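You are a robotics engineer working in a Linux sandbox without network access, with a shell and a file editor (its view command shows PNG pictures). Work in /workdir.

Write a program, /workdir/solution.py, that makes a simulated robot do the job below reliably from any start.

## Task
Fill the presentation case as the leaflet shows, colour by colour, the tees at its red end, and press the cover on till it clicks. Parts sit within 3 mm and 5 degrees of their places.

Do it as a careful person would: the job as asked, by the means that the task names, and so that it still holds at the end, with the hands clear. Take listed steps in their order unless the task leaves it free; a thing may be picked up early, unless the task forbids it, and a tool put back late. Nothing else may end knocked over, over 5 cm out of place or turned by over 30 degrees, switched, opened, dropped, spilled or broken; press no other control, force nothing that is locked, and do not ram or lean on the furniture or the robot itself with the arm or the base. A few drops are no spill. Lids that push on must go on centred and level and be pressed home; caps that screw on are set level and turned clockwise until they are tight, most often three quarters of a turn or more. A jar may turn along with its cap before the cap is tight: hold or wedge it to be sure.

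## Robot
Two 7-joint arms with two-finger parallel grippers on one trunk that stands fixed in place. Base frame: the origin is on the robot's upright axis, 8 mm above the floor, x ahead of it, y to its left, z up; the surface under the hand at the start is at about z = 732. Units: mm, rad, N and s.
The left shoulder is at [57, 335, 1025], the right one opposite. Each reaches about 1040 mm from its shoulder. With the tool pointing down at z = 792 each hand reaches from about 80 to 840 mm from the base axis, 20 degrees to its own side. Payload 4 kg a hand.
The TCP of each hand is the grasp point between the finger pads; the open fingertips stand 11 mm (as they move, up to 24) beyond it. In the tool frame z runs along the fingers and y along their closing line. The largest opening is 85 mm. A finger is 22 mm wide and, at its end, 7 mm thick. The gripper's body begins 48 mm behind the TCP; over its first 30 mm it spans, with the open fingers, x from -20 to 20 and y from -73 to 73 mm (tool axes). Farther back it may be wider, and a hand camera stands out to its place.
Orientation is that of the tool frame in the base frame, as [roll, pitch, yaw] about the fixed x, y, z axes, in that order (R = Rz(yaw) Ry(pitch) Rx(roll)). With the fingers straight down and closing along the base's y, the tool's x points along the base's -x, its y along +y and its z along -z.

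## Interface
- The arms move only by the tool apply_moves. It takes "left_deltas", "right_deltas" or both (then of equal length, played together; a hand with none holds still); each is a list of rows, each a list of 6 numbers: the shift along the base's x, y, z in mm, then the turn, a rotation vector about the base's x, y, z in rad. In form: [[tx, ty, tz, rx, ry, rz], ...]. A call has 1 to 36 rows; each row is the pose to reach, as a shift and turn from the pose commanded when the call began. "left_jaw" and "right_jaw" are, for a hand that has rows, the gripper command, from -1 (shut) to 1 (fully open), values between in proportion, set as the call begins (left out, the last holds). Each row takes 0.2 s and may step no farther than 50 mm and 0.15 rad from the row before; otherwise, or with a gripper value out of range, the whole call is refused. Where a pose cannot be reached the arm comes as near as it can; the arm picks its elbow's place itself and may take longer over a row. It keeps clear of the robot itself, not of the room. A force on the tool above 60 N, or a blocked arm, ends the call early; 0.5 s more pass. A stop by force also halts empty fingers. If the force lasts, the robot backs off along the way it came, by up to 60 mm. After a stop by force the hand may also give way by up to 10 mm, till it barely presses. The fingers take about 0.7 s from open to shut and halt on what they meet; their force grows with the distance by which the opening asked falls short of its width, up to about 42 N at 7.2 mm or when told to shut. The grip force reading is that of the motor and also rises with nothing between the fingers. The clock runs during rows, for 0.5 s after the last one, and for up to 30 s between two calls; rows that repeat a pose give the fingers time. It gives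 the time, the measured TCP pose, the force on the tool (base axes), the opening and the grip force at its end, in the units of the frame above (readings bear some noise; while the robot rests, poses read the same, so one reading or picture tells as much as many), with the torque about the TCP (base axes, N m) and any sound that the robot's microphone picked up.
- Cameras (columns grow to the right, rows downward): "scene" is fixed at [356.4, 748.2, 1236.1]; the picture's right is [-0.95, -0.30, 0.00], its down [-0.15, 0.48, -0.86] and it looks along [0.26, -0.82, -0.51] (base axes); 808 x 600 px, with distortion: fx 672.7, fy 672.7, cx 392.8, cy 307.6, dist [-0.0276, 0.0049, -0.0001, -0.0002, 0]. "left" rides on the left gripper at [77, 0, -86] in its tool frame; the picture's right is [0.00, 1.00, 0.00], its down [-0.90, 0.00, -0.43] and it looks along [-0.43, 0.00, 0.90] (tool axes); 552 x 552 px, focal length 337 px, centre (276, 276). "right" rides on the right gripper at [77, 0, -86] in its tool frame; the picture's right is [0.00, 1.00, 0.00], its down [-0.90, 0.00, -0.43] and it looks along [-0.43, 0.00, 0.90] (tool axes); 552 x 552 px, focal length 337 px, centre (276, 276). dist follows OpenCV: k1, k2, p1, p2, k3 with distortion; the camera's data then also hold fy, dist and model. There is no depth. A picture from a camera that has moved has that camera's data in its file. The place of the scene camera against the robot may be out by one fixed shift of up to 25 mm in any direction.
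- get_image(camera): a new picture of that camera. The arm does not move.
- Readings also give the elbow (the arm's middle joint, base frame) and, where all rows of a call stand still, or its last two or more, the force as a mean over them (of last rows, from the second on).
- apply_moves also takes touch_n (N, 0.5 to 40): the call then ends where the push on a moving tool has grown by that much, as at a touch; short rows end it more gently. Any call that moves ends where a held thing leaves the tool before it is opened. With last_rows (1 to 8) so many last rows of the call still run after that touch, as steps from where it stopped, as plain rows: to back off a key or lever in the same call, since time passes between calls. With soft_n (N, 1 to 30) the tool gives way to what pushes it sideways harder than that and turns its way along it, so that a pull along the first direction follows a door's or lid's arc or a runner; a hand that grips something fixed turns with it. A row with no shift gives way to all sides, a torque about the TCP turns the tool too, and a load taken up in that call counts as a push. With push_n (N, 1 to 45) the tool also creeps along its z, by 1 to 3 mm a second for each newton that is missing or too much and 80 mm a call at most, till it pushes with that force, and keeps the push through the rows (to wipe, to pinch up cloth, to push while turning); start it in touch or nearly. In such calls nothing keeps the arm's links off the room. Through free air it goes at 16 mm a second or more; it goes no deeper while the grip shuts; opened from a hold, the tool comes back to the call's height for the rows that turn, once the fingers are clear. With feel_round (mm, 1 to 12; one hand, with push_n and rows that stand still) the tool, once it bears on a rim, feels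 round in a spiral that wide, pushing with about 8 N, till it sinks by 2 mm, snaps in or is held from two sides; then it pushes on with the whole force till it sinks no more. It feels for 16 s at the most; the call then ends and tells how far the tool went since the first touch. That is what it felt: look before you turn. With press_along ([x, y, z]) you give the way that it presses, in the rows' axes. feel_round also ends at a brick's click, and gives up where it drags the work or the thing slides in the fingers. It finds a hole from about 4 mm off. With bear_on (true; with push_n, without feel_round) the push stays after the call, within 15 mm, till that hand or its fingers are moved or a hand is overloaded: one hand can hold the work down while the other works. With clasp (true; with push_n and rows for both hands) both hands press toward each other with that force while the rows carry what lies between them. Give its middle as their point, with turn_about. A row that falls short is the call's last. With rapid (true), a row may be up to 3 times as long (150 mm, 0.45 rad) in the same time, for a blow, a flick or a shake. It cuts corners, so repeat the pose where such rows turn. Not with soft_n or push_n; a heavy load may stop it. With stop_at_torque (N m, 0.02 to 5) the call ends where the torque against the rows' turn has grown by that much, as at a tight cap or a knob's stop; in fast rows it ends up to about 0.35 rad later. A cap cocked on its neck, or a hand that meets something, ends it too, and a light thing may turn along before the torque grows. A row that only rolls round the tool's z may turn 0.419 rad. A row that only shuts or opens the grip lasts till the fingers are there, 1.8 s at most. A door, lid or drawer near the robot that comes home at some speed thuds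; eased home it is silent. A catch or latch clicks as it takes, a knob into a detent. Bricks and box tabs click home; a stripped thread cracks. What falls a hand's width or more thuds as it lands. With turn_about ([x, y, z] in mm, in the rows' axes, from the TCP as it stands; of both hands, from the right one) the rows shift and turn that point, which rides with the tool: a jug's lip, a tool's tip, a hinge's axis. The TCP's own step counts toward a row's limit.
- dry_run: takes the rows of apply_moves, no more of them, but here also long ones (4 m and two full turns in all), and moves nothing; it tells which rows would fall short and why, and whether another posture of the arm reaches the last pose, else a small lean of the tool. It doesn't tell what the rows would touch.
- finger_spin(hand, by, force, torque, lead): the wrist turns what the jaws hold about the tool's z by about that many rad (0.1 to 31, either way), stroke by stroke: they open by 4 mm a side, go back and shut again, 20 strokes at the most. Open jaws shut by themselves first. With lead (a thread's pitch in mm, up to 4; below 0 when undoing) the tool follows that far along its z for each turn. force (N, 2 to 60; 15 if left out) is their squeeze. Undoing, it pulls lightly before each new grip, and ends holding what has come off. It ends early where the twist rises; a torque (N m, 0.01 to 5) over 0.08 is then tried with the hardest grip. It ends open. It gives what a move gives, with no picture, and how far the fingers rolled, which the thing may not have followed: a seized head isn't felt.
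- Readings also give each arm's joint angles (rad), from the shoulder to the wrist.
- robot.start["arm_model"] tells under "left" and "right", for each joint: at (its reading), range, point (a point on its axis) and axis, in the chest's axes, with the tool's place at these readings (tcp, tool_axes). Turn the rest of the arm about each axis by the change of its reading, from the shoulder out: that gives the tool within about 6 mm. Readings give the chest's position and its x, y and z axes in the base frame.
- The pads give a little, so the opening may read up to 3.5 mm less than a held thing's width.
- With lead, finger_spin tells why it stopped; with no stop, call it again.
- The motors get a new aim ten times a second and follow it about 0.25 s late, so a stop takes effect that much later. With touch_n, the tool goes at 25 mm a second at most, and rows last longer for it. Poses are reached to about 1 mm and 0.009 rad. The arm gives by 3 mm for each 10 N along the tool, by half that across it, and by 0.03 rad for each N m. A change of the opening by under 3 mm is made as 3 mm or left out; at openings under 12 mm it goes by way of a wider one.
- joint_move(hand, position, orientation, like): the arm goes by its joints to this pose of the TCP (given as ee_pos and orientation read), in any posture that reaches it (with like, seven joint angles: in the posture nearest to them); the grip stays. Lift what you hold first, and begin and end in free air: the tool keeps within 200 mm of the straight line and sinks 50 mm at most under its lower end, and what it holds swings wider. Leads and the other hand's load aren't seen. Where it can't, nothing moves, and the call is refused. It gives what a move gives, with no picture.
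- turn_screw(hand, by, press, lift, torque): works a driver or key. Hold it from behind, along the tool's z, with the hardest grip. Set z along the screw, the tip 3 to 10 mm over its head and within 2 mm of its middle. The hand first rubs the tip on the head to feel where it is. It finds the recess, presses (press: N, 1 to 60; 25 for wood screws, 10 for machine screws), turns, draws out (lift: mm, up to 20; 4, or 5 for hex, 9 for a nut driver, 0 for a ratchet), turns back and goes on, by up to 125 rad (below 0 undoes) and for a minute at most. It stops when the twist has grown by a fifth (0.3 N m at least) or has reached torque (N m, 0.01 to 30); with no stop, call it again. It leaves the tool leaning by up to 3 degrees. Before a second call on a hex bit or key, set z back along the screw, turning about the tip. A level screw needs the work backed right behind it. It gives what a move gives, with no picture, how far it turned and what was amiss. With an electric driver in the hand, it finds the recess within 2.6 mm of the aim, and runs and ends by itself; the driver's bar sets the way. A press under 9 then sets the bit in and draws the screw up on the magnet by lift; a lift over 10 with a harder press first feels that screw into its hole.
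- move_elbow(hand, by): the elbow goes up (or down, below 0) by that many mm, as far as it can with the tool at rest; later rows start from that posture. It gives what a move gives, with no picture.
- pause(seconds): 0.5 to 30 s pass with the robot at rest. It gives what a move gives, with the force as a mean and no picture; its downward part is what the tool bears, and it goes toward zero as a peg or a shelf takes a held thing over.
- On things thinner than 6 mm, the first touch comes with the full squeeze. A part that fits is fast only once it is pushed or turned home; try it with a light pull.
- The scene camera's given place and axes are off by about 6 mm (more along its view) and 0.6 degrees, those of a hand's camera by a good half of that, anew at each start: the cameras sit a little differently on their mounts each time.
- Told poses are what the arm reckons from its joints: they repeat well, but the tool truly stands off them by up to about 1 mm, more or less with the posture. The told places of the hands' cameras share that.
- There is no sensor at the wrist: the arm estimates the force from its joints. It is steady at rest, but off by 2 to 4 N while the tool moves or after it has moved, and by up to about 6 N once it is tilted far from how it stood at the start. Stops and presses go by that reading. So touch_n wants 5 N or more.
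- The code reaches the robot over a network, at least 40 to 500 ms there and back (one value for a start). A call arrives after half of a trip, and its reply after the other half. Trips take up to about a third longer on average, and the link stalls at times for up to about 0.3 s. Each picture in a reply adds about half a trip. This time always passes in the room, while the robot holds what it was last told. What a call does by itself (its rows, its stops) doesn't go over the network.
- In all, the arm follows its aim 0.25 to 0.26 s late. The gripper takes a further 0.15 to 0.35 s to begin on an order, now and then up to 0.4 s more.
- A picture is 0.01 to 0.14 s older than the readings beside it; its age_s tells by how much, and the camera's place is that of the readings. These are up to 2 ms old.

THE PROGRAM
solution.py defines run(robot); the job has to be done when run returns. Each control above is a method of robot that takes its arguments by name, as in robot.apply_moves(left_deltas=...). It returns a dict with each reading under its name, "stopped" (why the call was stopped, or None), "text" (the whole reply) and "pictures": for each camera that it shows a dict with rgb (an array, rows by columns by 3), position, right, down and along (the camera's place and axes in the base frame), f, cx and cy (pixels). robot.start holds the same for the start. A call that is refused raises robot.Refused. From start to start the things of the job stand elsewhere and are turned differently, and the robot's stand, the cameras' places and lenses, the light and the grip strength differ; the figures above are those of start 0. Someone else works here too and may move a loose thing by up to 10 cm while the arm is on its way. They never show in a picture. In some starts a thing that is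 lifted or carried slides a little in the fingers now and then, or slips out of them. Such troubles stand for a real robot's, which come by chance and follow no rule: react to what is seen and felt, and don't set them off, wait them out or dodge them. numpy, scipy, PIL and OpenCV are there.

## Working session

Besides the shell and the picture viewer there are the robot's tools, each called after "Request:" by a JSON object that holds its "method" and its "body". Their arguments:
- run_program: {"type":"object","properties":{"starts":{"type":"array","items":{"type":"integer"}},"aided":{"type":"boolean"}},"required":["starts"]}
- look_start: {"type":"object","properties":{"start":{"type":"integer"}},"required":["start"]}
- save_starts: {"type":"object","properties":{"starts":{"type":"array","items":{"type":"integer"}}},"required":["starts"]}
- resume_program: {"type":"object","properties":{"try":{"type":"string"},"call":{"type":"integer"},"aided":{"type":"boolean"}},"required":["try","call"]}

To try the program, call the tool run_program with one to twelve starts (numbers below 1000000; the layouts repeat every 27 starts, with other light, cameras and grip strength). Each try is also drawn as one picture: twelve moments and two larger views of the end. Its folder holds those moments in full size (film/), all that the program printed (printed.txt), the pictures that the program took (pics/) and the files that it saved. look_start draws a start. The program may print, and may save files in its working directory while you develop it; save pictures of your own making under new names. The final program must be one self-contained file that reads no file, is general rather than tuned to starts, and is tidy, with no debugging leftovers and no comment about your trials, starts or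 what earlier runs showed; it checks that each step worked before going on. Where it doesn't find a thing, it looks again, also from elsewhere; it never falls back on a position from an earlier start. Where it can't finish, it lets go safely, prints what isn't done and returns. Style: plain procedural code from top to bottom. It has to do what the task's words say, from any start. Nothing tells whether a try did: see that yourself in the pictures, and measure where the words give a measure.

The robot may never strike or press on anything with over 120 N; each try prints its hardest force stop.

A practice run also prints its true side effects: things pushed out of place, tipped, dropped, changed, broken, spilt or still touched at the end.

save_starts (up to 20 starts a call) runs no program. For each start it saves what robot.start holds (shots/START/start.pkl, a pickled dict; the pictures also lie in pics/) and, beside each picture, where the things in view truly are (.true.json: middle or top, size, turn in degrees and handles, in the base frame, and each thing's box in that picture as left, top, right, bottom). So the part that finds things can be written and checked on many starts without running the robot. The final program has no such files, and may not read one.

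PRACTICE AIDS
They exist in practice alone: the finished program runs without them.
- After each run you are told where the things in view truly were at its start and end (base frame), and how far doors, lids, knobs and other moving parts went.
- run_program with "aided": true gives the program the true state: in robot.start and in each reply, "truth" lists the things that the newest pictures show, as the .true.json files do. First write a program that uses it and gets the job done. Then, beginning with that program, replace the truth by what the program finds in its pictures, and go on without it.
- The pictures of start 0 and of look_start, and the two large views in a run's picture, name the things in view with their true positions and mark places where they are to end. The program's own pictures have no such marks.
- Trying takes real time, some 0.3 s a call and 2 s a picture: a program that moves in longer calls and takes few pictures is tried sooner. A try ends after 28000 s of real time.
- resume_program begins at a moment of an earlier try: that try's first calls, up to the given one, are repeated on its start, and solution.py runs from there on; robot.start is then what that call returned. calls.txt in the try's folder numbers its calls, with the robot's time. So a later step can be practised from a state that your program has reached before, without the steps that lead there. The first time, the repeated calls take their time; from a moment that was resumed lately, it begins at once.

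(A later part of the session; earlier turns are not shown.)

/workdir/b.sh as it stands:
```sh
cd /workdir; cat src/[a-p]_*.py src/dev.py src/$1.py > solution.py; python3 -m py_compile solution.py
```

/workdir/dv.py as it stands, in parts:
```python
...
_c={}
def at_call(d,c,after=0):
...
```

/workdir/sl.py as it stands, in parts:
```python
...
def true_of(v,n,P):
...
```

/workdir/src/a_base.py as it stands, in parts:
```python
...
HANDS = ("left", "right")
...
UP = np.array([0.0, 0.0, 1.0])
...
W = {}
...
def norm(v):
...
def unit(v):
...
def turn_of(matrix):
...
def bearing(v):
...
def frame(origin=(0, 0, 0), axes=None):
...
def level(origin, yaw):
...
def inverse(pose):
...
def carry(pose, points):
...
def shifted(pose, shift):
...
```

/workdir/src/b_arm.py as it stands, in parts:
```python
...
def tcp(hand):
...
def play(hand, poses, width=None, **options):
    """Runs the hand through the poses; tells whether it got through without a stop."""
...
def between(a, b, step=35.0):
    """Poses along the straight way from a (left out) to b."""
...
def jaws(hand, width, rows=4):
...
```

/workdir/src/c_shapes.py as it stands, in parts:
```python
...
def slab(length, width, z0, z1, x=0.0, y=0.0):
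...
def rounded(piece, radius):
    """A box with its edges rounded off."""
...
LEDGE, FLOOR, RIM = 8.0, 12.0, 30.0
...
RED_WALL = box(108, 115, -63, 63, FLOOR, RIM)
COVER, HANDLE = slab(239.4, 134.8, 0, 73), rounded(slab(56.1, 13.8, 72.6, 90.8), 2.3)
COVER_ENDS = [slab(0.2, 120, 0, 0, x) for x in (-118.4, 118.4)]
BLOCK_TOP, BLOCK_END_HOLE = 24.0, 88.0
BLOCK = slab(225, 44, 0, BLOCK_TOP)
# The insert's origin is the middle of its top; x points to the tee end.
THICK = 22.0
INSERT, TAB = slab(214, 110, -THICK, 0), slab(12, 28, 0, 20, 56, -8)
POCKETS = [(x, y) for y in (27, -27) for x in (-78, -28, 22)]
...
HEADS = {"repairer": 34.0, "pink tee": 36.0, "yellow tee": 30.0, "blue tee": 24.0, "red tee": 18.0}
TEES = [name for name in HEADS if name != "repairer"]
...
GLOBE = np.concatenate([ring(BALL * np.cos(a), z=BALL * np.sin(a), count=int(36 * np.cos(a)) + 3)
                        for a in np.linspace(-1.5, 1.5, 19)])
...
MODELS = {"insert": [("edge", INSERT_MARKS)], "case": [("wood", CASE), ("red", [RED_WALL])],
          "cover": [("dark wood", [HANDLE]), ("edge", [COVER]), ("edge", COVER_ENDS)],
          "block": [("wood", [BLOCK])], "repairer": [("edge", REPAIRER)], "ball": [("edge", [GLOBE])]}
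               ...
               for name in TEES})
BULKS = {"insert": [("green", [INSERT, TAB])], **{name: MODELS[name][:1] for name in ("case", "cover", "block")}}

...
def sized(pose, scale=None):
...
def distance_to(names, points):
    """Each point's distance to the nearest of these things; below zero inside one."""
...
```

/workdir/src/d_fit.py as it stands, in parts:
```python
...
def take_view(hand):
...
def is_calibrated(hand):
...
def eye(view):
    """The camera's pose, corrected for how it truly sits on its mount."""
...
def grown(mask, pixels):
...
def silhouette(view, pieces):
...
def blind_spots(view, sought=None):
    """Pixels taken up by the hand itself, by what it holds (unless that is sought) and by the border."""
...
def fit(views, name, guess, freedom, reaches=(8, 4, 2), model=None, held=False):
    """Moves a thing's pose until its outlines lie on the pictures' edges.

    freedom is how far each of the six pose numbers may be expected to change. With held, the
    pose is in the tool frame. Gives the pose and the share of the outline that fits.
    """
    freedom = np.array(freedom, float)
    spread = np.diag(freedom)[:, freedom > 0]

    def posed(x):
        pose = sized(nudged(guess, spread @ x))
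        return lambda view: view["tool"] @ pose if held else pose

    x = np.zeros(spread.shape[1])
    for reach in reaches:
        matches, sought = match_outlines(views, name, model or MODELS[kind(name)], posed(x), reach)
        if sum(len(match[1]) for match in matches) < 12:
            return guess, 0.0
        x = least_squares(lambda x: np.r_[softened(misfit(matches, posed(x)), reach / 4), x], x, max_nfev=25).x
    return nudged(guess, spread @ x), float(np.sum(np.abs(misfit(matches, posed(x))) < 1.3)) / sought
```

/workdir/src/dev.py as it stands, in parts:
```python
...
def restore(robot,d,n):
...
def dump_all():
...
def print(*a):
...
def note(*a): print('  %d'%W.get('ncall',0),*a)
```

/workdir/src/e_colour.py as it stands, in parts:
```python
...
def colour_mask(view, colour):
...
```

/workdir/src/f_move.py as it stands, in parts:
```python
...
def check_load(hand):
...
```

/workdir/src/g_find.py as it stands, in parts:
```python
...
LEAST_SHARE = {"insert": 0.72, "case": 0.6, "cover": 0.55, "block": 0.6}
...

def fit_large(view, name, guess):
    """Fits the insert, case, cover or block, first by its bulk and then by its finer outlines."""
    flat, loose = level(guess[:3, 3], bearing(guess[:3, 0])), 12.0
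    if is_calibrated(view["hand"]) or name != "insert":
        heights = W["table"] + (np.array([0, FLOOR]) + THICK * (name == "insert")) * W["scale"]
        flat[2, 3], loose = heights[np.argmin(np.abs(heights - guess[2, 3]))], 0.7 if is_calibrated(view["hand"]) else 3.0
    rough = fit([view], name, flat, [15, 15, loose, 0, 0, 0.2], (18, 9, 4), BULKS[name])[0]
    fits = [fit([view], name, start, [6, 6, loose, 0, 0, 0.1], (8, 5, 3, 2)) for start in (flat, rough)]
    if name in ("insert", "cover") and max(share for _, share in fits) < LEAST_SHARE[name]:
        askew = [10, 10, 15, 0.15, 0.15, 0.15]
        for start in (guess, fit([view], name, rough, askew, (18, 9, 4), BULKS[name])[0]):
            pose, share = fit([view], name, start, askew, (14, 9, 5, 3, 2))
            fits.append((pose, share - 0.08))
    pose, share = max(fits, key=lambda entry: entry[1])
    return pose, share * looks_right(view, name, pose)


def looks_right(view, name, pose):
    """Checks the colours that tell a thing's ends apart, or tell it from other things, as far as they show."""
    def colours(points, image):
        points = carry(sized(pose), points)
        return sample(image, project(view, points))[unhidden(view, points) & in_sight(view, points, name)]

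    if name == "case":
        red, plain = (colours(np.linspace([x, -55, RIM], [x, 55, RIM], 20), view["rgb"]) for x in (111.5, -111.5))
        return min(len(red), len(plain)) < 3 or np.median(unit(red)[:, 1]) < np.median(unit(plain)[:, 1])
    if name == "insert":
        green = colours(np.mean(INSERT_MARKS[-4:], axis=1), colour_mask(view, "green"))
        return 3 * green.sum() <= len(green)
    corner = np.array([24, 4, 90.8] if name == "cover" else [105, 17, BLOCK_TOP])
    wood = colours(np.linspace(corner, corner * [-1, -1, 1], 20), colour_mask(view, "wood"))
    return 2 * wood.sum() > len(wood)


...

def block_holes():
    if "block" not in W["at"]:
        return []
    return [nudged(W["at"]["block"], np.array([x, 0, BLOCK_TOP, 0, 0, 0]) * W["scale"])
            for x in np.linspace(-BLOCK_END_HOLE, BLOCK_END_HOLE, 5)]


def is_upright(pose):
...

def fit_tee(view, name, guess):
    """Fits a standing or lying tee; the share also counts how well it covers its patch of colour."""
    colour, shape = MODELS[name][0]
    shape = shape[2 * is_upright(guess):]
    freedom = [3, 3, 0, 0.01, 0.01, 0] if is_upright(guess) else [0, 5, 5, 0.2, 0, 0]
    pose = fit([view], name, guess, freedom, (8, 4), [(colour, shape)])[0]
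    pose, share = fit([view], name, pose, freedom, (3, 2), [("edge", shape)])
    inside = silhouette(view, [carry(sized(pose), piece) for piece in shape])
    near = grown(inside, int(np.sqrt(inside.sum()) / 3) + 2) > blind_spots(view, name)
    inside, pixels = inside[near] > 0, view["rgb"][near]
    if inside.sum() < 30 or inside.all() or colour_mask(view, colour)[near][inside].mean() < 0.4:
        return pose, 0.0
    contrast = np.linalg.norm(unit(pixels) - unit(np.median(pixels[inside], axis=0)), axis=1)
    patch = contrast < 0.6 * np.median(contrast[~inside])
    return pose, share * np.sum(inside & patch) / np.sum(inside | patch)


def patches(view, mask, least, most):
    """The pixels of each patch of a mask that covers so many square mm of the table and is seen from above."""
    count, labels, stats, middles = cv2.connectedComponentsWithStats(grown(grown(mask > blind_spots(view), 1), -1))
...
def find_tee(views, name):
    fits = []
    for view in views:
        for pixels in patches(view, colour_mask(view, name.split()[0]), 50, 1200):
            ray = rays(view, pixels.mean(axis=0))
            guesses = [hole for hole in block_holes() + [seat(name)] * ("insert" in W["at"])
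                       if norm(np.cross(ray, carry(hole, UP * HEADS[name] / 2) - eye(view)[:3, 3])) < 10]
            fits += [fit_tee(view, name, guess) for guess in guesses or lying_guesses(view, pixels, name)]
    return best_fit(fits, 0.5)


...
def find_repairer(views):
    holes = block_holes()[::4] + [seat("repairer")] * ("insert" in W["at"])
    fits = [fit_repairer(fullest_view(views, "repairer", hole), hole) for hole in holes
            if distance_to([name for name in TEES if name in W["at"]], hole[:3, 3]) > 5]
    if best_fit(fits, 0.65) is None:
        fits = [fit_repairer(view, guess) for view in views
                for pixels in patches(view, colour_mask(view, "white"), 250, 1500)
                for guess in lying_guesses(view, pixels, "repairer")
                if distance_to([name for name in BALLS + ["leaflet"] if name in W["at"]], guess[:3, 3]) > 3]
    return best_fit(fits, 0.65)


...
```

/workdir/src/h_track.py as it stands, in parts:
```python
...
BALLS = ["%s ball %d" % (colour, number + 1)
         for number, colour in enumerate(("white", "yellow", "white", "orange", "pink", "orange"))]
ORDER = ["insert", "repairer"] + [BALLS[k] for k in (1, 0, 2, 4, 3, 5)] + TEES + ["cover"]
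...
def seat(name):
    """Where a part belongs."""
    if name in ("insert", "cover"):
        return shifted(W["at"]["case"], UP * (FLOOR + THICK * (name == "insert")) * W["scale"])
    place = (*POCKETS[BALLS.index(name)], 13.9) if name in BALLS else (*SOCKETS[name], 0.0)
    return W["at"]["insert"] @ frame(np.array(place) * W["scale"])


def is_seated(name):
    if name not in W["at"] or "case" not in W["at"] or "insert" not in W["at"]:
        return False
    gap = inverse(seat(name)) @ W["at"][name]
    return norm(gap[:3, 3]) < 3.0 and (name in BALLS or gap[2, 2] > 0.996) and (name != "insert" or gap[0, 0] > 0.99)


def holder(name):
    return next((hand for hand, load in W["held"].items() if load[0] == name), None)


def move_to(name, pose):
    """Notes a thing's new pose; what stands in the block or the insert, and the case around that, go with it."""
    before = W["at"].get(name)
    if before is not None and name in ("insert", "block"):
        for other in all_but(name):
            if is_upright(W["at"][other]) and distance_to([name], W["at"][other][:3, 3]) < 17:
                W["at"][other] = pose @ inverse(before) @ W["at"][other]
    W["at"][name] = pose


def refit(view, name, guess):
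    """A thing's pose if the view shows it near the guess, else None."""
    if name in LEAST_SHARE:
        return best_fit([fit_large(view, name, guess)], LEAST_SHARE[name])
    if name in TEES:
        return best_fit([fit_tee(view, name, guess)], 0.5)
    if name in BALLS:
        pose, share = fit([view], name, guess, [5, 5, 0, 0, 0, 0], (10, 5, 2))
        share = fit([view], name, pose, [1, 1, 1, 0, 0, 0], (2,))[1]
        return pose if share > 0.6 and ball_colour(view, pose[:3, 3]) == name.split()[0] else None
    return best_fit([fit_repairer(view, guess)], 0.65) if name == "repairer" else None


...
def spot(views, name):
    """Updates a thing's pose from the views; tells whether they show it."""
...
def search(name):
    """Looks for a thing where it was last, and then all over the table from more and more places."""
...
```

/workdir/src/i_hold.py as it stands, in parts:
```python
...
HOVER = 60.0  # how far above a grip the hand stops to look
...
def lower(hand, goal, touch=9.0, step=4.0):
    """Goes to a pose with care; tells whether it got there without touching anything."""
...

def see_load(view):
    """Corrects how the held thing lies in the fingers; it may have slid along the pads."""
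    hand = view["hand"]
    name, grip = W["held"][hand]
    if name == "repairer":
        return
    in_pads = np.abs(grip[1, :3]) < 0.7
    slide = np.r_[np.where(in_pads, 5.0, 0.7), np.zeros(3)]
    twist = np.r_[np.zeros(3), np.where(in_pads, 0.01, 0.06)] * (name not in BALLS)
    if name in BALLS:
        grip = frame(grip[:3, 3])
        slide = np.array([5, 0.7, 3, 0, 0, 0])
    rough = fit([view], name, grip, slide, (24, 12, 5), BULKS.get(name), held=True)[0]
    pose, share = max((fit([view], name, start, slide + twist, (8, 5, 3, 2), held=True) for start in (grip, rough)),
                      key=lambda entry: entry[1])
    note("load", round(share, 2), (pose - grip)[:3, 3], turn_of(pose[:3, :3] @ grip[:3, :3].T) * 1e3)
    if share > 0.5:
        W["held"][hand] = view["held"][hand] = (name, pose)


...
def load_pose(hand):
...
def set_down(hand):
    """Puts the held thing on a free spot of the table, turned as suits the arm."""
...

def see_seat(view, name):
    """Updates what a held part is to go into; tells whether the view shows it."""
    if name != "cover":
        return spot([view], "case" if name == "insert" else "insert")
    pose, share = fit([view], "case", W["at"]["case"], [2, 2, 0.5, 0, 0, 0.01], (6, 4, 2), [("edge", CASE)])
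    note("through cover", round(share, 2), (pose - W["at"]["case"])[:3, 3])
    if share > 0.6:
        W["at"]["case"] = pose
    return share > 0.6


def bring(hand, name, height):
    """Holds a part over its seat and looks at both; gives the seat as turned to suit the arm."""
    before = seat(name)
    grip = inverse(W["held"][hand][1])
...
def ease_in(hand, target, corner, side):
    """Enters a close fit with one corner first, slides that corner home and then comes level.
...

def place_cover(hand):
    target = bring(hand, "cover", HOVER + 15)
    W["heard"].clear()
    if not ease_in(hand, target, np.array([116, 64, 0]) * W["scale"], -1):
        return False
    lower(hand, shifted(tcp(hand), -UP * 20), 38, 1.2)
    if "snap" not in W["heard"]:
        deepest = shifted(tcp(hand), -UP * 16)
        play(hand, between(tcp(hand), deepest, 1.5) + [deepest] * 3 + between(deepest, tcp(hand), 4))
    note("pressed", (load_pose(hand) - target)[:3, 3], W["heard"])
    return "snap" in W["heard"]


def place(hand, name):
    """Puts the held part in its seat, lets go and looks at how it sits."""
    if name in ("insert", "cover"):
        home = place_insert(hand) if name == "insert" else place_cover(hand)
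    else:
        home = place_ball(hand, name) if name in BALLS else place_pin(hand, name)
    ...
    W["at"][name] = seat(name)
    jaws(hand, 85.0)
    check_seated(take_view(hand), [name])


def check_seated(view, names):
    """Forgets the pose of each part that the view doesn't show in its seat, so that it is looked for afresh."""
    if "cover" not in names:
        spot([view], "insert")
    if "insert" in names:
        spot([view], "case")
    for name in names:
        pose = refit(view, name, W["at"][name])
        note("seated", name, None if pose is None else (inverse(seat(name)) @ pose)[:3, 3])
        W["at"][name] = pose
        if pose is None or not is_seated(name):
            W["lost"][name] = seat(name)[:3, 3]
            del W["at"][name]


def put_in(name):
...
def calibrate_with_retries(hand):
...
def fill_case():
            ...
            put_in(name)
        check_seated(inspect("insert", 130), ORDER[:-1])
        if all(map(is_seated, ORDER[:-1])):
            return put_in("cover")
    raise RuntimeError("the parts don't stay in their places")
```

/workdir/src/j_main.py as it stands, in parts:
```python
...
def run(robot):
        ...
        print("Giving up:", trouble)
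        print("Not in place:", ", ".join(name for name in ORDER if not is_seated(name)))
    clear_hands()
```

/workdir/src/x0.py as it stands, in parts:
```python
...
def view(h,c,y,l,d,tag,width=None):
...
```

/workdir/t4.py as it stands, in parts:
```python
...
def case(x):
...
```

View /workdir/tmp/a.png

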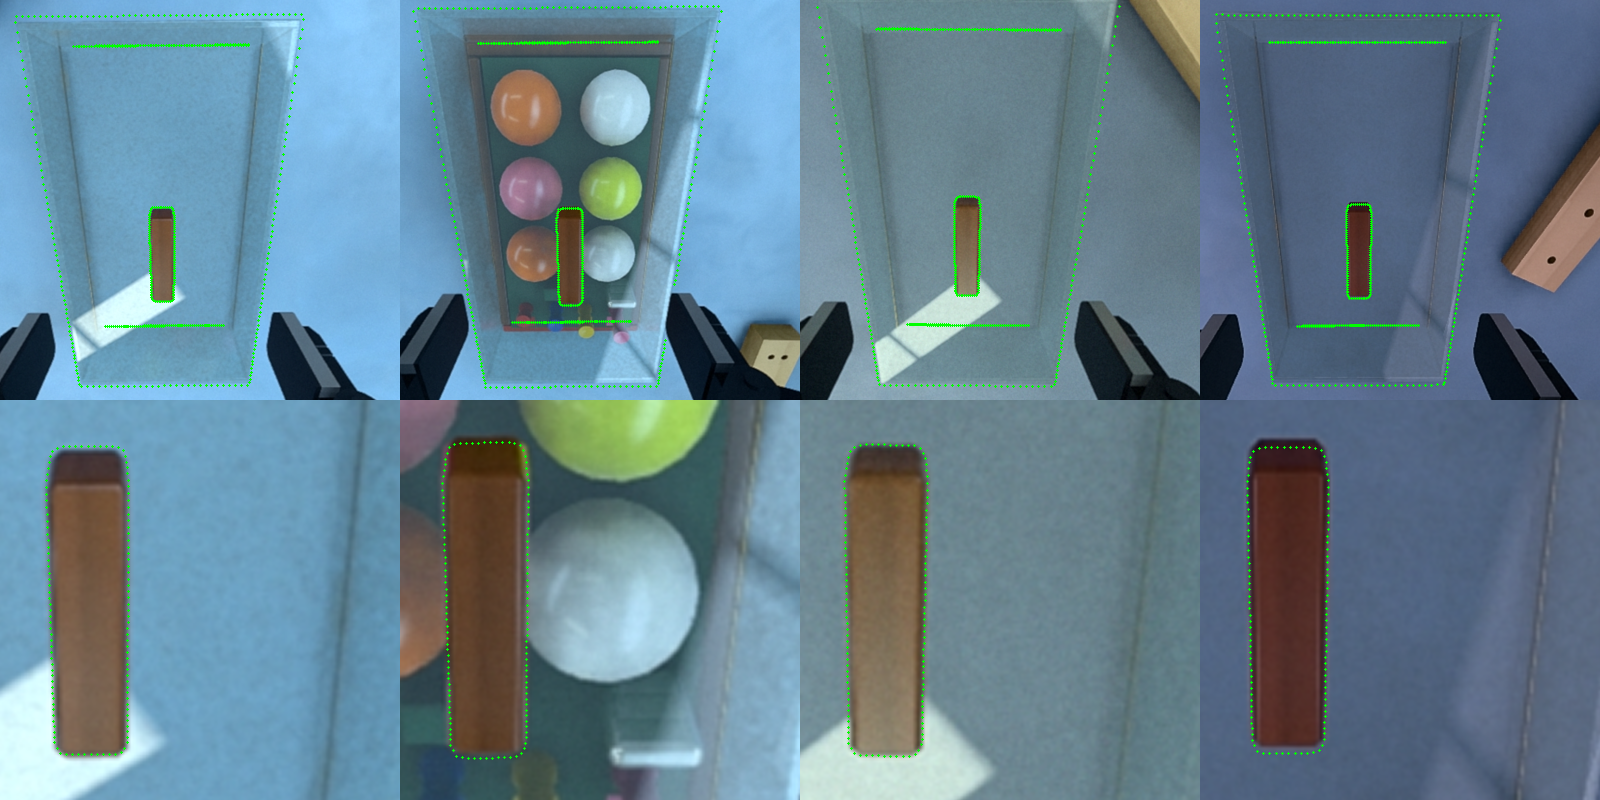

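```bash
cd /workdir && cat > ed.py <<'E'
import glob
def rep(a,b):
    hits=[p for p in glob.glob('/workdir/src/[a-p]_*.py') if a in open(p).read()]
    assert len(hits)==1 and open(hits[0]).read().count(a)==1,(a[:60],hits)
    s=open(hits[0]).read(); open(hits[0],'w').write(s.replace(a,b))
def fun(name,text):
    """replace a whole function"""
    import re
    for p in glob.glob('/workdir/src/[a-p]_*.py'):
        s=open(p).read(); m=re.search(r'^def %s\(.*?(?=\n\n\n|\n*\Z)'%name,s,re.S|re.M)
        if m:
            t=text.strip('\n'); open(p,'w').write(s[:m.start()]+t+s[m.end()+(0 if t else 3):]); return
    assert 0,name
E
python3 - <<'E'
from ed import *
rep('''COVER, HANDLE = slab(239.4, 134.8, 0, 73), rounded(slab(56.1, 13.8, 72.6, 90.8), 2.3)
COVER_ENDS = [slab(0.2, 120, 0, 0, x) for x in (-118.4, 118.4)]
''','''COVER, HANDLE = slab(238.9, 134.2, 0, 71.1), rounded(slab(56.3, 13.7, 72.5, 90.8), 2.4)
''')
rep(''', ("edge", [COVER]), ("edge", COVER_ENDS)],''',''', ("edge", [COVER])],''')
rep('''    spread = np.diag(freedom)[:, freedom > 0]
''','''    spread = np.kron(np.eye(2), guess[:3, :3].T if held else np.eye(3)) @ np.diag(freedom)[:, freedom > 0]
''')
rep('''With held, the
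    pose is in the tool frame. Gives''','''With held, pose
    and freedom are in the tool frame. Gives''')
fun('see_load','''
def see_load(view):
    """Corrects how the held thing lies in the fingers; it may have slid along the pads."""
    hand = view["hand"]
    name, grip = W["held"][hand]
    if name == "repairer":
        return
    twist = [0, 0, 0] if name in BALLS else [0.01, 0.06, 0.01]
    # A tee is too slim to show its distance well, so that is kept unless the tee has clearly moved.
    for depth in (0, 5) if name in TEES else (5,):
        rough = fit([view], name, grip, [5, 0.7, depth, 0, 0, 0], (24, 12, 5), BULKS.get(name), held=True)[0]
        pose, share = max((fit([view], name, start, [5, 0.7, depth] + twist, (8, 5, 3, 2), held=True)
                           for start in (grip, rough)), key=lambda entry: entry[1])
        if share > 0.5 and abs(pose[0, 3] - grip[0, 3]) < 2:
            break
    note("load", round(share, 2), (pose - grip)[:3, 3], turn_of(pose[:3, :3] @ grip[:3, :3].T) * 1e3)
    if share > 0.5:
        W["held"][hand] = view["held"][hand] = (name, pose)
''')
fun('fit_tee','''
def fit_tee(view, name, guess):
    """Fits a standing or lying tee; the share also counts how well it matches its patch of colour."""
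    colour, shape = MODELS[name][0]
    upright = is_upright(guess)
    shape = shape[2 * upright:]
    freedom = [3, 3, 0, 0.01, 0.01, 0] if upright else [0, 5, 5, 0.2, 0, 0]
    rough = fit([view], name, guess, freedom, (8, 4), [(colour, shape)])[0]
    pose, share = max((fit([view], name, start, freedom, (3, 2), [("edge", shape)]) for start in (rough, guess)),
                      key=lambda entry: entry[1])
    inside = silhouette(view, [carry(sized(pose), piece) for piece in shape])
    near = grown(inside, int(np.sqrt(inside.sum()) / 3) + 2) > blind_spots(view, name)
    inside, pixels = inside[near] > 0, view["rgb"][near]
    if inside.sum() < 30 or inside.all() or colour_mask(view, colour)[near][inside].mean() < 0.4:
        return pose, 0.0
    contrast = np.linalg.norm(unit(pixels) - unit(np.median(pixels[inside], axis=0)), axis=1)
    patch = contrast < 0.6 * np.percentile(contrast[~inside], 60)
    return pose, share * np.sum(inside & patch) / np.sum(inside if upright else inside | patch)
''')
fun('block_holes','''
def holes_for(name):
    """Where a tee or the repairer may be standing: in the block or in the insert."""
    holes = [seat(name)] if "insert" in W["at"] else []
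    if "block" in W["at"]:
        holes += [W["at"]["block"] @ frame(np.array([x, 0, BLOCK_TOP]) * W["scale"])
                  for x in np.linspace(-BLOCK_END_HOLE, BLOCK_END_HOLE, 5 if name in TEES else 2)]
    return holes
''')
rep('''block_holes() + [seat(name)] * ("insert" in W["at"])''','holes_for(name)')
rep('''    holes = block_holes()[::4] + [seat("repairer")] * ("insert" in W["at"])
''','')
rep('''hole), hole) for hole in holes
''','''hole), hole) for hole in holes_for("repairer")
''')
fun('fit_large','''
def fit_large(view, name, guess):
    """Fits the insert, case, cover or block, first by its bulk and then by its finer outlines."""
    flat, loose = level(guess[:3, 3], bearing(guess[:3, 0])), 12.0
    if is_calibrated(view["hand"]) or name != "insert":
        flat[2, 3] = min(resting_heights(name), key=lambda height: abs(height - guess[2, 3]))
        loose = 0.7 * (name == "insert") if is_calibrated(view["hand"]) else 3.0
    rough = fit([view], name, flat, [15, 15, loose, 0, 0, 0.2], (18, 9, 4), BULKS[name])[0]
    fits = [fit([view], name, start, [6, 6, loose, 0, 0, 0.1], (8, 5, 3, 2)) for start in (flat, rough)]
    if name in ("insert", "cover") and max(share for _, share in fits) < LEAST_SHARE[name]:
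        askew = [10, 10, 15, 0.15, 0.15, 0.15]
        for start in (guess, fit([view], name, rough, askew, (18, 9, 4), BULKS[name])[0]):
            pose, share = fit([view], name, start, askew, (14, 9, 5, 3, 2))
            fits.append((pose, share - 0.08))
    pose, share = max(fits, key=lambda entry: entry[1])
    return pose, share * looks_right(view, name, pose)


def resting_heights(name):
    """The heights of a large thing that lies level: on the table and, for insert and cover, in the case."""
    rises = {"insert": (THICK, THICK + FLOOR), "cover": (0, FLOOR)}.get(name, (0,))
    return [W["table"] + rise * W["scale"] for rise in rises]
''')
rep('''        if name == "insert":
            guesses = [shifted(guess, UP * rise * W["scale"]) for guess in guesses for rise in (THICK, THICK + FLOOR)]
''','''        guesses = [shifted(guess, UP * (height - W["table"])) for guess in guesses for height in resting_heights(name)]
''')
fun('is_seated','''
def is_seated(name):
    if name == "cover":
        return "snap" in W["heard"]
    if name not in W["at"] or "case" not in W["at"] or "insert" not in W["at"]:
        return False
    gap = inverse(seat(name)) @ W["at"][name]
    square = name in BALLS or (gap[2, 2] > 0.996 and (name != "insert" or gap[0, 0] > 0.99))
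    return square and norm(gap[:2, 3]) < 4.0 and abs(gap[2, 3]) < 2.5
''')
fun('see_seat','''
def see_seat(view, name):
    """Updates what a held part is to go into; tells whether the view shows it."""
    if name != "cover":
        return spot([view], "case" if name == "insert" else "insert")
    # Through the cover, the balls show best.
    known, W["at"] = W["at"], {}
    pose, share = fit([view], "insert", known["insert"], [3, 3, 0, 0, 0, 0.02], (8, 4, 2), FULL_INSERT)
    W["at"] = known
    note("through cover", round(share, 2), (pose - W["at"]["insert"])[:3, 3])
    if share > 0.65:
        move_to("insert", pose)
    return share > 0.65
''')
rep('''BULKS = {''','''FULL_INSERT = [("edge", [GLOBE + (*pocket, BALL_RISE) for pocket in POCKETS])]
BULKS = {''')
rep('THICK = 22.0\n','THICK, BALL_RISE = 22.0, 13.9\n'); rep(', 13.9) if name',', BALL_RISE) if name')
rep('''        if name in LEAST_SHARE:
            search("case" if name == "insert" else "insert")
        else:
            search("insert")
''','''        if name in LEAST_SHARE:
            set_down(hand)
        search("case" if name == "insert" else "insert")
''')
fun('place_cover','''
def place_cover(hand):
    """Sets the cover over the rim and presses till it clicks, harder if the first press isn't enough."""
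    target = bring(hand, "cover", HOVER + 15)
    if ease_in(hand, target, np.array([116, 64, 0]) * W["scale"], -1):
        lower(hand, shifted(tcp(hand), -UP * 20), 38, 1.2)
        if not is_seated("cover"):
            deepest = shifted(tcp(hand), -UP * 16)
            play(hand, between(tcp(hand), deepest, 1.5) + [deepest] * 3 + between(deepest, tcp(hand), 4))
        note("pressed", (load_pose(hand) - target)[:3, 3], W["heard"])
    return is_seated("cover")
''')
rep('''    jaws(hand, 85.0)
    check_seated(take_view(hand), [name])
''','''    if name != "cover":
        jaws(hand, 85.0)
        check_seated(take_view(hand), [name])
''')
fun('check_seated','''
def check_seated(view, names):
    """Forgets the pose of each part that the view doesn't show in its seat, so that it is looked for afresh."""
    spot([view], "case" if "insert" in names else "insert")
    for name in names:
        pose = refit(view, name, seat(name))
        note("seated", name, None if pose is None else (inverse(seat(name)) @ pose)[:3, 3])
        W["at"][name] = pose
        if pose is None or not is_seated(name):
            W["lost"][name] = seat(name)[:3, 3]
            del W["at"][name]
''')
rep('''ORDER[:-1])
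        if all(map(is_seated, ORDER[:-1])):
''','''ORDER[1:-1])
        if all(map(is_seated, ORDER[1:-1])):
            W["heard"].clear()
''')
fun('move_to','''
def move_to(name, pose):
    """Notes a thing's new pose; what stands in the block goes with it, as do case and parts with a seated insert."""
    if name == "insert":
        along = [other for other in ORDER[1:-1] if is_seated(other)] + ["case"] * bool(is_seated(name))
    else:
        along = [other for other in HEADS if name == "block" and name in W["at"] and other in W["at"]
                 and distance_to([name], W["at"][other][:3, 3]) < 3 and is_upright(W["at"][other])]
    for other in along:
        W["at"][other] = pose @ inverse(W["at"][name]) @ W["at"][other]
    W["at"][name] = pose
''')
E
cat > src/x6.py <<'E'
def run(robot):
    d,c,upto=open('/workdir/resume.txt').read().strip().split(',')
    restore(robot,d,int(c))
    try:
        for h in HANDS:
            try: check_load(h)
            except RuntimeError as e: print(e)
        for n in ORDER[:ORDER.index(upto)+1]:
            put_in(n)
            if n=='insert' and upto!='insert': [calibrate_with_retries(h) for h in HANDS]
        print('DONE')
    except Exception:
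        import traceback; print(traceback.format_exc())
    finally: note('END',W['reading']['t']); dump_all()
E
sh b.sh x6; echo 016_start4,33,insert > resume.txt
cat > t10.py <<'E'
from sl import *
for d,cs in {'016_start0':(167,186,211,239,256),'016_start7':(169,184,290),'016_start9':(168,210,226)}.items():
    for c in cs:
        v=at_call(d,c,c-1); h=v['hand']; n,g=W['held'][h]; t,c0=true_of(v,n,v['tool']@g); print(d,n,((t['centre']-c0)@v['tool'][:3,:3]).round(1),end=''); see_load(v)
        if n=='cover': see_seat(v,n)
v=at_call('016_start0',173,172); print(fit_tee(v,'pink tee',seat('pink tee'))[1],[fit_tee(v,n,seat(n))[1] for n in TEES])
E
python3 t10.py 2>&1 | tail -22; python3 lg.py runs/016_start7 192 222 | cut -c1-170
```

```text
016_start0 pink tee [ 0.2  0.4 -0.9]  166 load 0.68 [ 0.54 -0.18  0.  ] [-2.17 -0.99 -0.01]
016_start0 yellow tee [0.2 0.4 0.7]  185 load 0.82 [ 0.23 -0.15  0.  ] [-1.65  9.01 -0.49]
016_start0 blue tee [-0.4  1.   0.3]  210 load 0.83 [0.04 0.42 0.  ] [ 3.27 60.81 -2.84]
016_start0 red tee [-0.3 -0.  -0.1]  238 load 0.93 [-0.63  0.27  0.  ] [ -0.79 -51.18   0.17]
016_start0 cover [-0.6  0.5 -2.2]  255 load 0.86 [-0.24 -0.72 -1.25] [ 5.86  0.27 -0.17]
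  255 through cover 0.97 [-0.66  0.32  0.  ]
016_start7 pink tee [ 0.7 -0.3  0.1]  168 load 0.69 [ 0.64 -0.03  0.  ] [ 7.96 11.66  0.03]
016_start7 yellow tee [0.1 0.6 2. ]  183 load 0.79 [1.1  0.22 0.  ] [ 0.9  12.33 -0.03]
016_start7 cover [ 1.4 -0.4 -2.6]  289 load 0.87 [0.46 2.6  0.97] [-34.1    6.4   -5.06]
  289 through cover 0.87 [-0.53 -0.81  0.  ]
016_start9 pink tee [-0.4 -1.2 -0.9]  167 load 0.76 [-0.23  0.03  0.  ] [10.77  8.59  0.03]
016_start9 red tee [-1.3  0.   0.2]  209 load 0.87 [-0.38  0.52  0.  ] [-0.14 23.48  0.01]
016_start9 cover [-2.4 -0.   1. ]  225 load 0.86 [-0.76  0.25  0.75] [6.79 7.95 0.93]
  225 through cover 0.85 [-0.65  0.4   0.  ]
0.7466666666666667 [np.float64(0.7466666666666667), 0.0, 0.0, 0.0]
192 img right
193 444.5 r  5 [  5.9  -0.9 -34.2] {'right_jaw': 0.28} [867.6, -215.5, 782.5] F [0.8, -0.1, 2.7] w 54.5 0.0 
194 449.0 r  17 [  0.4  -0.3 -30.8] {'touch_n': 6.0} [867.8, -215.8, 756.6] F [-0.5, 0.6, 3.2] w 54.5 0.4 stopped in row 17 (right hand): the force on the tool changed by
195 451.3 r  4 [0. 0. 0.] {'right_jaw': -1.0} [869.2, -214.9, 762.9] F [-0.7, 0.9, 7.2] w 24.1 39.1 
196 454.1 r  4 [0. 0. 0.] {'right_jaw': 0.28} [869.0, -214.8, 762.9] F [0.4, 0.6, 1.0] w 54.8 0.0 
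197 455.9 r  5 [ 0.  0. 40.] {} [868.0, -216.1, 796.3] F [0.2, -1.1, 1.2] w 54.8 0.0 
198 461.3 r  22 [-103.3   85.3  159.9] {'right_jaw': 1.0} [765.4, -130.3, 956.4] F [-0.6, 1.1, 2.4] w 85.1 0.1 
199 463.0 r  4 [-18.5  14.2  -0.2] {'right_jaw': 1.0} [746.7, -116.3, 955.6] F [0.4, 0.5, 1.6] w 85.1 0.1 
200 img right
201 469.9 r  22 [ 122.7 -109.2  -93.2] {'right_jaw': 1.0} [868.6, -226.1, 862.3] F [0.7, 1.0, 2.2] w 85.1 0.1 
202 471.9 r  2 [  0.8   0.6 -45.6] {'right_jaw': 1.0} [870.1, -225.3, 816.9] F [1.2, 0.0, 1.6] w 85.1 0.1 
203 img right
204 474.5 r  5 [ -0.9   0.3 -34.2] {'right_jaw': 0.28} [869.1, -224.7, 782.8] F [0.6, -0.3, 2.8] w 54.5 0.1 
205 478.8 r  17 [  0.1  -0.3 -31.1] {'touch_n': 6.0} [869.8, -224.9, 756.4] F [-1.6, 0.0, 5.9] w 54.5 0.4 
206 481.5 r  4 [0. 0. 0.] {'right_jaw': -1.0} [870.6, -224.6, 758.4] F [-1.4, -0.4, 8.9] w 43.2 38.0 
207 483.8 r  7 [ 0.  0. 26.] {} [869.5, -225.3, 777.8] F [-0.1, -0.9, 1.1] w 43.2 37.3 
208 489.4 r  22 [-400.8   69.4   19.1] {} [468.1, -155.9, 796.5] F [0.9, -0.6, 2.0] w 43.2 37.6 
209 490.6 r  1 [ 0.6 -0.  -8. ] {} [469.1, -155.4, 788.8] F [0.0, -0.8, 1.9] w 43.2 37.4 
210 494.6 r  18 [ -0.4  -0.5 -40.3] {'touch_n': 6.0} [469.2, -156.1, 758.6] F [1.0, -0.2, 2.8] w 43.2 37.4 stopped in row 16 (right hand): the force on the tool changed b
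211 496.7 r  4 [0. 0. 0.] {'right_jaw': 0.28} [469.2, -156.0, 758.6] F [1.0, -0.1, 2.1] w 54.1 0.1 
212 499.2 r  8 [ 0.  0. 60.] {} [469.2, -155.8, 818.8] F [0.7, 0.4, 1.5] w 54.1 0.1 
213 503.1 r  14 [ -69.2 -344.2  184.7] {} [399.6, -500.4, 1003.2] F [0.6, 0.7, 1.9] w 54.1 0.1 
214 508.3 l  21 [  73.5 -671.8 -184.4] {'left_jaw': 1.0} [473.5, -171.7, 818.8] F [-0.7, 0.0, 0.9] w 85.1 0.1 
215 img left
216 510.8 l  5 [  1.6   0.6 -33.5] {'left_jaw': -0.63} [474.9, -171.2, 785.5] F [-1.1, 0.5, 0.8] w 16.5 0.0 
217 515.2 l  17 [  0.2   0.1 -31.2] {'touch_n': 6.0} [475.4, -171.0, 758.8] F [-1.4, -0.3, 0.8] w 15.8 0.0 stopped in row 17 (left hand): the force on the tool changed by
218 517.3 l  4 [0. 0. 0.] {'left_jaw': -1.0} [475.4, -171.2, 758.8] F [-1.1, -0.7, -0.1] w 5.0 36.0 
219 519.6 l  7 [ 0.  0. 26.] {} [475.7, -171.1, 784.5] F [-1.2, -1.9, -2.1] w 5.0 35.6 
220 526.5 l  22 [ 67.2 289.4  59.8] {} [542.6, 118.3, 844.4] F [0.4, -3.5, -0.7] w 5.0 36.1 
221 528.8 l  7 [ 17.5  74.3 -31.3] {} [560.4, 193.1, 812.6] F [-1.3, -2.6, -0.7] w 5.0 36.4 
222 533.3 r  18 [160.9 631.4 -72.3] {'right_jaw': 0.06} [560.6, 131.9, 930.5] F [0.5, 0.9, 0.6] w 44.9 0.0 
```

Request:
{"method": "resume_program", "body": {"try": "016_start4", "call": 33, "aided": true}}

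```text
start 4: the program ran to its end; ended at 131 s after 33 calls; force stops 0; side effects: none; picture: runs/017_start4/film.png
truly, at the start (base frame, mm): presentation case middle [521.0, -55.0, 761.0], turned -119.0 degrees; green insert middle [475.0, 174.0, 767.0], turned -7.0 degrees; white lake ball middle [786.0, 200.0, 774.0], turned 69.0 degrees; yellow lake ball middle [722.0, 271.0, 774.0], turned 70.0 degrees; white lake ball middle [715.0, 136.0, 774.0], turned 68.0 degrees; orange lake ball middle [719.0, 203.0, 774.0], turned 69.0 degrees; pink lake ball middle [782.0, 132.0, 774.0], turned 70.0 degrees; orange lake ball middle [789.0, 267.0, 774.0], turned 68.0 degrees; pitch mark repairer middle [720.0, -216.0, 777.0], turned -95.0 degrees; red castle tee middle [751.0, -303.0, 752.0], turned 7.0 degrees; blue castle tee middle [732.0, -155.0, 752.0], turned 0.0 degrees; yellow castle tee middle [706.0, -394.0, 775.0], turned -95.0 degrees; pink castle tee middle [713.0, -306.0, 778.0], turned -95.0 degrees; clear cover middle [541.0, -362.0, 792.0], turned -67.0 degrees; tee block middle [713.0, -305.0, 758.0], turned -95.0 degrees; ball rest middle [752.0, 202.0, 751.0], turned -93.0 degrees
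truly, at the end (base frame, mm): presentation case middle [520.0, -57.0, 761.0], turned -119.0 degrees; green insert middle [521.0, -57.0, 779.0], turned -119.0 degrees; white lake ball middle [786.0, 200.0, 774.0], turned 69.0 degrees; yellow lake ball middle [722.0, 271.0, 774.0], turned 70.0 degrees; white lake ball middle [715.0, 136.0, 774.0], turned 68.0 degrees; orange lake ball middle [719.0, 203.0, 774.0], turned 69.0 degrees; orange lake ball middle [789.0, 267.0, 774.0], turned 68.0 degrees; pitch mark repairer middle [720.0, -216.0, 777.0], turned -95.0 degrees; red castle tee middle [751.0, -303.0, 752.0], turned 7.0 degrees; blue castle tee middle [732.0, -155.0, 752.0], turned 0.0 degrees; yellow castle tee middle [706.0, -394.0, 775.0], turned -95.0 degrees; pink castle tee middle [713.0, -306.0, 778.0], turned -95.0 degrees; clear cover middle [541.0, -362.0, 792.0], turned -67.0 degrees; tee block middle [713.0, -305.0, 758.0], turned -95.0 degrees; ball rest middle [752.0, 202.0, 751.0], turned -93.0 degrees
```

```bash
cd /workdir; python3 brief.py runs/017_start4; python3 sv.py 017_start4; python3 sv.py 017_start4 35:insert 38:insert 016_start7 192:blue_tee:80 203:blue_tee:80 2>&1 | tail -3
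```

```text
## runs/017_start4
33 == insert 62.4
   Trying again: the insert is not where it was
   56 load 1.0 [-0.27 -0.58 12.73] [ 2.59 1.17 -2.46]
   56 seat moved [-2.25 -2.65 0. ]
   66 seated insert [-2.05 0.54 -0.14]
   DONE
   66 END 130.8
[(36, 'l'), (38, 'l'), (41, 'r'), (43, 'r'), (45, 'r'), (47, 'r'), (50, 'l'), (56, 'l'), (66, 'l')]
```

View /workdir/tmp/a.png

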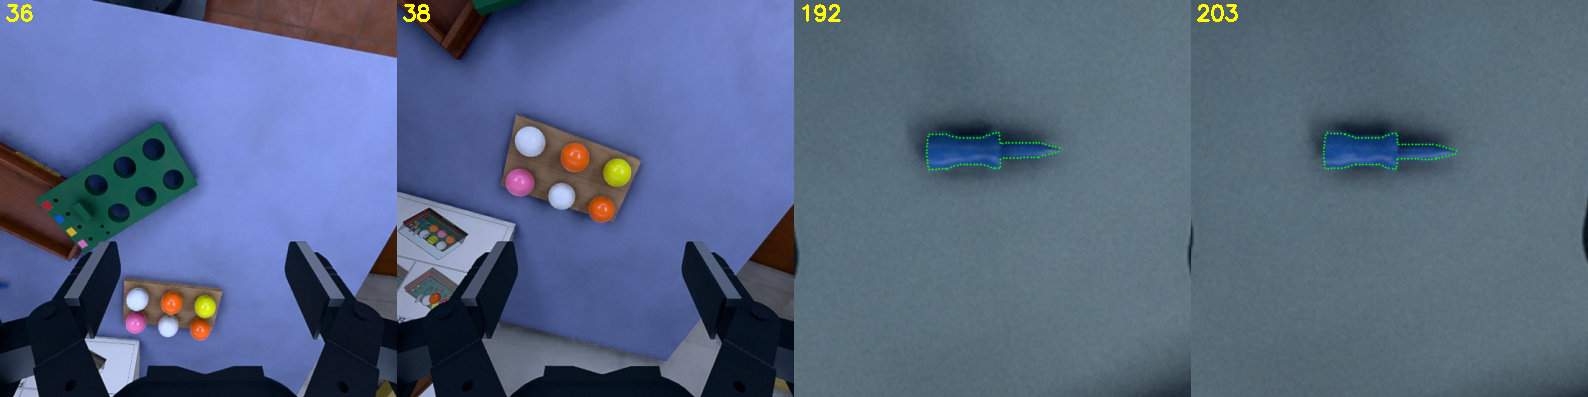

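```bash
cd /workdir && cat > t10.py <<'E'
from sl import *
import solution
f0=solution.fit
def ft(vs,n,g,fr,*a,**k):
    r=f0(vs,n,g,fr,*a,**k); 
    if r[1]>.4 and len(a)<2: print('   ',fr,round(r[1],2),carry(sized(r[0]),[0,0,-1]).round(1),round(np.degrees(bearing(r[0][:3,0]))),round(np.degrees(np.arccos(r[0][2,2])),1))
    return r
solution.fit=ft
for c in (36,41,50):
    v=at_call('017_start4',c,c-1); print(c,[t for t in v['rec']['truth'] if 'insert' in t['name']]); print(spot([v],'insert'))
E
python3 t10.py 2>&1 | tail -32
```

```text
36 [{'name': 'green insert', 'centre': [479.0, 116.0, 786.0], 'size': [214.0, 110.0, 42.0], 'yaw': -55.0, 'tilt': 11, 'foot_top_z': [746.0, 827.0]}]
    [6, 6, 0.7, 0, 0, 0.1] 0.52 [482.6 113.4 767.2] -54 0.0
    [6, 6, 0.7, 0, 0, 0.1] 0.5 [481.9 113.4 768.7] -55 0.0
    [10, 10, 15, 0.15, 0.15, 0.15] 1.0 [479.  115.1 786.4] -55 10.6
    [10, 10, 15, 0.15, 0.15, 0.15] 1.0 [479.  115.1 786.5] -55 10.6
    [6, 6, 0.7, 0, 0, 0.1] 0.49 [480.6 115.  779.1] -53 0.0
    [6, 6, 0.7, 0, 0, 0.1] 0.49 [479.3 115.4 781.2] -54 0.0
    [10, 10, 15, 0.15, 0.15, 0.15] 1.0 [479.  115.1 786.5] -55 10.6
    [10, 10, 15, 0.15, 0.15, 0.15] 1.0 [479.  115.1 786.5] -55 10.6
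    [6, 6, 0.7, 0, 0, 0.1] 0.44 [480.3 116.6 767.5] 125 0.0
    [6, 6, 0.7, 0, 0, 0.1] 0.48 [479.9 117.1 768.9] 125 0.0
    [10, 10, 15, 0.15, 0.15, 0.15] 0.62 [475.8 119.9 785.2] 125 10.0
    [10, 10, 15, 0.15, 0.15, 0.15] 0.6 [476.3 119.5 783.9] 125 11.3
    [6, 6, 0.7, 0, 0, 0.1] 0.46 [477.5 118.8 780.7] 125 0.0
    [10, 10, 15, 0.15, 0.15, 0.15] 0.53 [479.  117.6 777.1] 122 34.4
    [10, 10, 15, 0.15, 0.15, 0.15] 0.61 [476.  119.7 784.6] 125 10.6
True
41 [{'name': 'green insert', 'centre': [479.0, 116.0, 786.0], 'size': [214.0, 110.0, 42.0], 'yaw': -55.0, 'tilt': 11, 'foot_top_z': [746.0, 827.0]}]
False
50 [{'name': 'green insert', 'centre': [479.0, 116.0, 786.0], 'size': [214.0, 110.0, 42.0], 'yaw': -55.0, 'tilt': 11, 'foot_top_z': [746.0, 827.0]}]
    [10, 10, 15, 0.15, 0.15, 0.15] 1.0 [479.  115.1 786. ] -55 10.7
    [10, 10, 15, 0.15, 0.15, 0.15] 1.0 [479.  115.1 786. ] -55 10.7
True
```

```bash
cd /workdir && python3 sl.py runs/017_start4 | tail; python3 lg.py runs/017_start4 50 66 | cut -c1-140; cat > t11.py <<'E'
# case / insert fit errors vs truth in close views
from sl import *
import dv
for d in sys.argv[1:]:
    at_call(d,1); o=[]
    for v in dv._c[d][0]:
        c=v['rec']['call']; at_call(d,c)
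        if 'case' not in W['at'] or not is_calibrated(v['hand']) or len(o)>5: continue
        P=W['at']['case']; t,m=true_of(v,'case',P)
        if t is None or norm((v['tool']-P)[:2,3])>130: continue
        Q,s=fit_large(v,'case',P); e=(Q[:3,3]-t['centre'])@Q[:3,:3]; o.append('%d %.2f (%.1f %.1f)'%(c,s,e[0],e[1]))
    print(d,*o,sep=' | ')
E
python3 t11.py 016_start0 016_start7 016_start9 016_start4 017_start4;  python3 sv.py 017_start4 56:case,insert 66:case:10 016_start0 59:case:10 2>&1 | tail -3
```

```text
017_start4 56 insert true [-0.3  0.  11.9] est [-0.3 -0.6 12.7] tilt 0 w 11.9
50 img left
51 103.8 l  4 [ -5.3   5.8 -22. ] {'left_jaw': -0.46} [501.0, 70.4, 850.1] F [-3.0, -1.5, 1.4] w 23.8 0.0 
52 105.9 l  8 [ -0.1  -0.5 -26.4] {'touch_n': 9.0} [500.5, 69.5, 823.4] F [-0.4, -1.1, 0.9] w 23.8 0.0 
53 107.9 l  4 [0. 0. 0.] {'left_jaw': -1.0} [500.4, 69.6, 823.4] F [0.7, 0.4, 0.1] w 11.9 47.5 
54 109.8 l  7 [ 0.  0. 26.] {} [500.8, 69.6, 849.5] F [1.1, -1.5, -0.5] w 11.9 47.7 
55 113.3 l  14 [ -12.  -169.7   31.4] {} [488.9, -99.8, 880.5] F [-0.8, 0.1, -0.1] w 11.9 47.3 
56 img left
57 115.8 l  8 [ -2.8  -1.3 -31.7] {'touch_n': 9} [486.2, -101.7, 849.2] F [-1.3, -1.1, -0.1] w 11.9 47.9 
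58 117.8 l  7 [ -0.1   0.6 -11.9] {'touch_n': 8} [485.6, -100.5, 836.9] F [-0.7, -1.5, 0.7] w 11.9 48.1 
59 119.3 l  5 [-5.8 -2.4  0.4] {'touch_n': 14} [480.1, -103.0, 837.3] F [0.7, -0.8, 0.4] w 11.9 48.2 
60 120.9 l  5 [ 4.7  0.4 -5.9] {'touch_n': 12} [484.7, -103.2, 831.5] F [0.2, 0.7, -1.0] w 11.9 48.5 
61 122.0 l  3 [ 1.7  1.1 -3.1] {'touch_n': 12} [486.4, -101.9, 828.5] F [-0.2, -0.3, -0.3] w 11.9 47.7 
62 124.5 l  11 [ -0.   -0.2 -19. ] {'touch_n': 8} [486.6, -102.4, 818.5] F [-1.7, -0.4, 1.5] w 11.9 47.3 stopped in row 9 (left hand): the f
63 126.2 l  4 [0. 0. 0.] {'left_jaw': -0.48} [486.7, -102.4, 818.5] F [-1.1, -0.5, 0.4] w 22.1 0.1 
64 128.4 l  8 [ 0.  0. 60.] {} [486.4, -101.7, 878.7] F [-0.2, -1.8, -2.0] w 22.1 0.1 
65 130.8 l  4 [0. 0. 0.] {'left_jaw': 1.0} [486.3, -101.7, 878.4] F [-0.1, -1.9, -2.0] w 85.1 0.1 
66 img left
016_start0 | 26 0.78 (0.3 -0.0) | 49 0.84 (1.8 -0.0) | 59 0.93 (1.3 -0.8) | 67 0.85 (1.3 -1.0) | 73 0.81 (1.7 -1.0) | 82 0.66 (0.2 -0.8)
016_start7 | 28 0.80 (0.3 -2.4) | 36 0.95 (0.3 -0.8) | 46 0.96 (-0.0 -0.2) | 61 0.76 (-1.1 0.9) | 69 0.79 (0.1 -0.6) | 75 0.73 (0.0 -0.4)
016_start9 | 26 0.89 (-1.1 -0.4) | 35 0.91 (-0.2 -0.4) | 45 0.91 (-0.0 -0.6) | 60 0.67 (-1.0 -1.3) | 68 0.65 (0.7 -2.0) | 74 0.60 (0.5 -1.8)
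016_start4 | 26 0.89 (1.5 0.4) | 35 0.44 (0.1 0.8)
017_start4 | 50 1.00 (-0.6 1.7) | 56 0.82 (2.7 1.0) | 66 0.70 (2.5 0.7)
```

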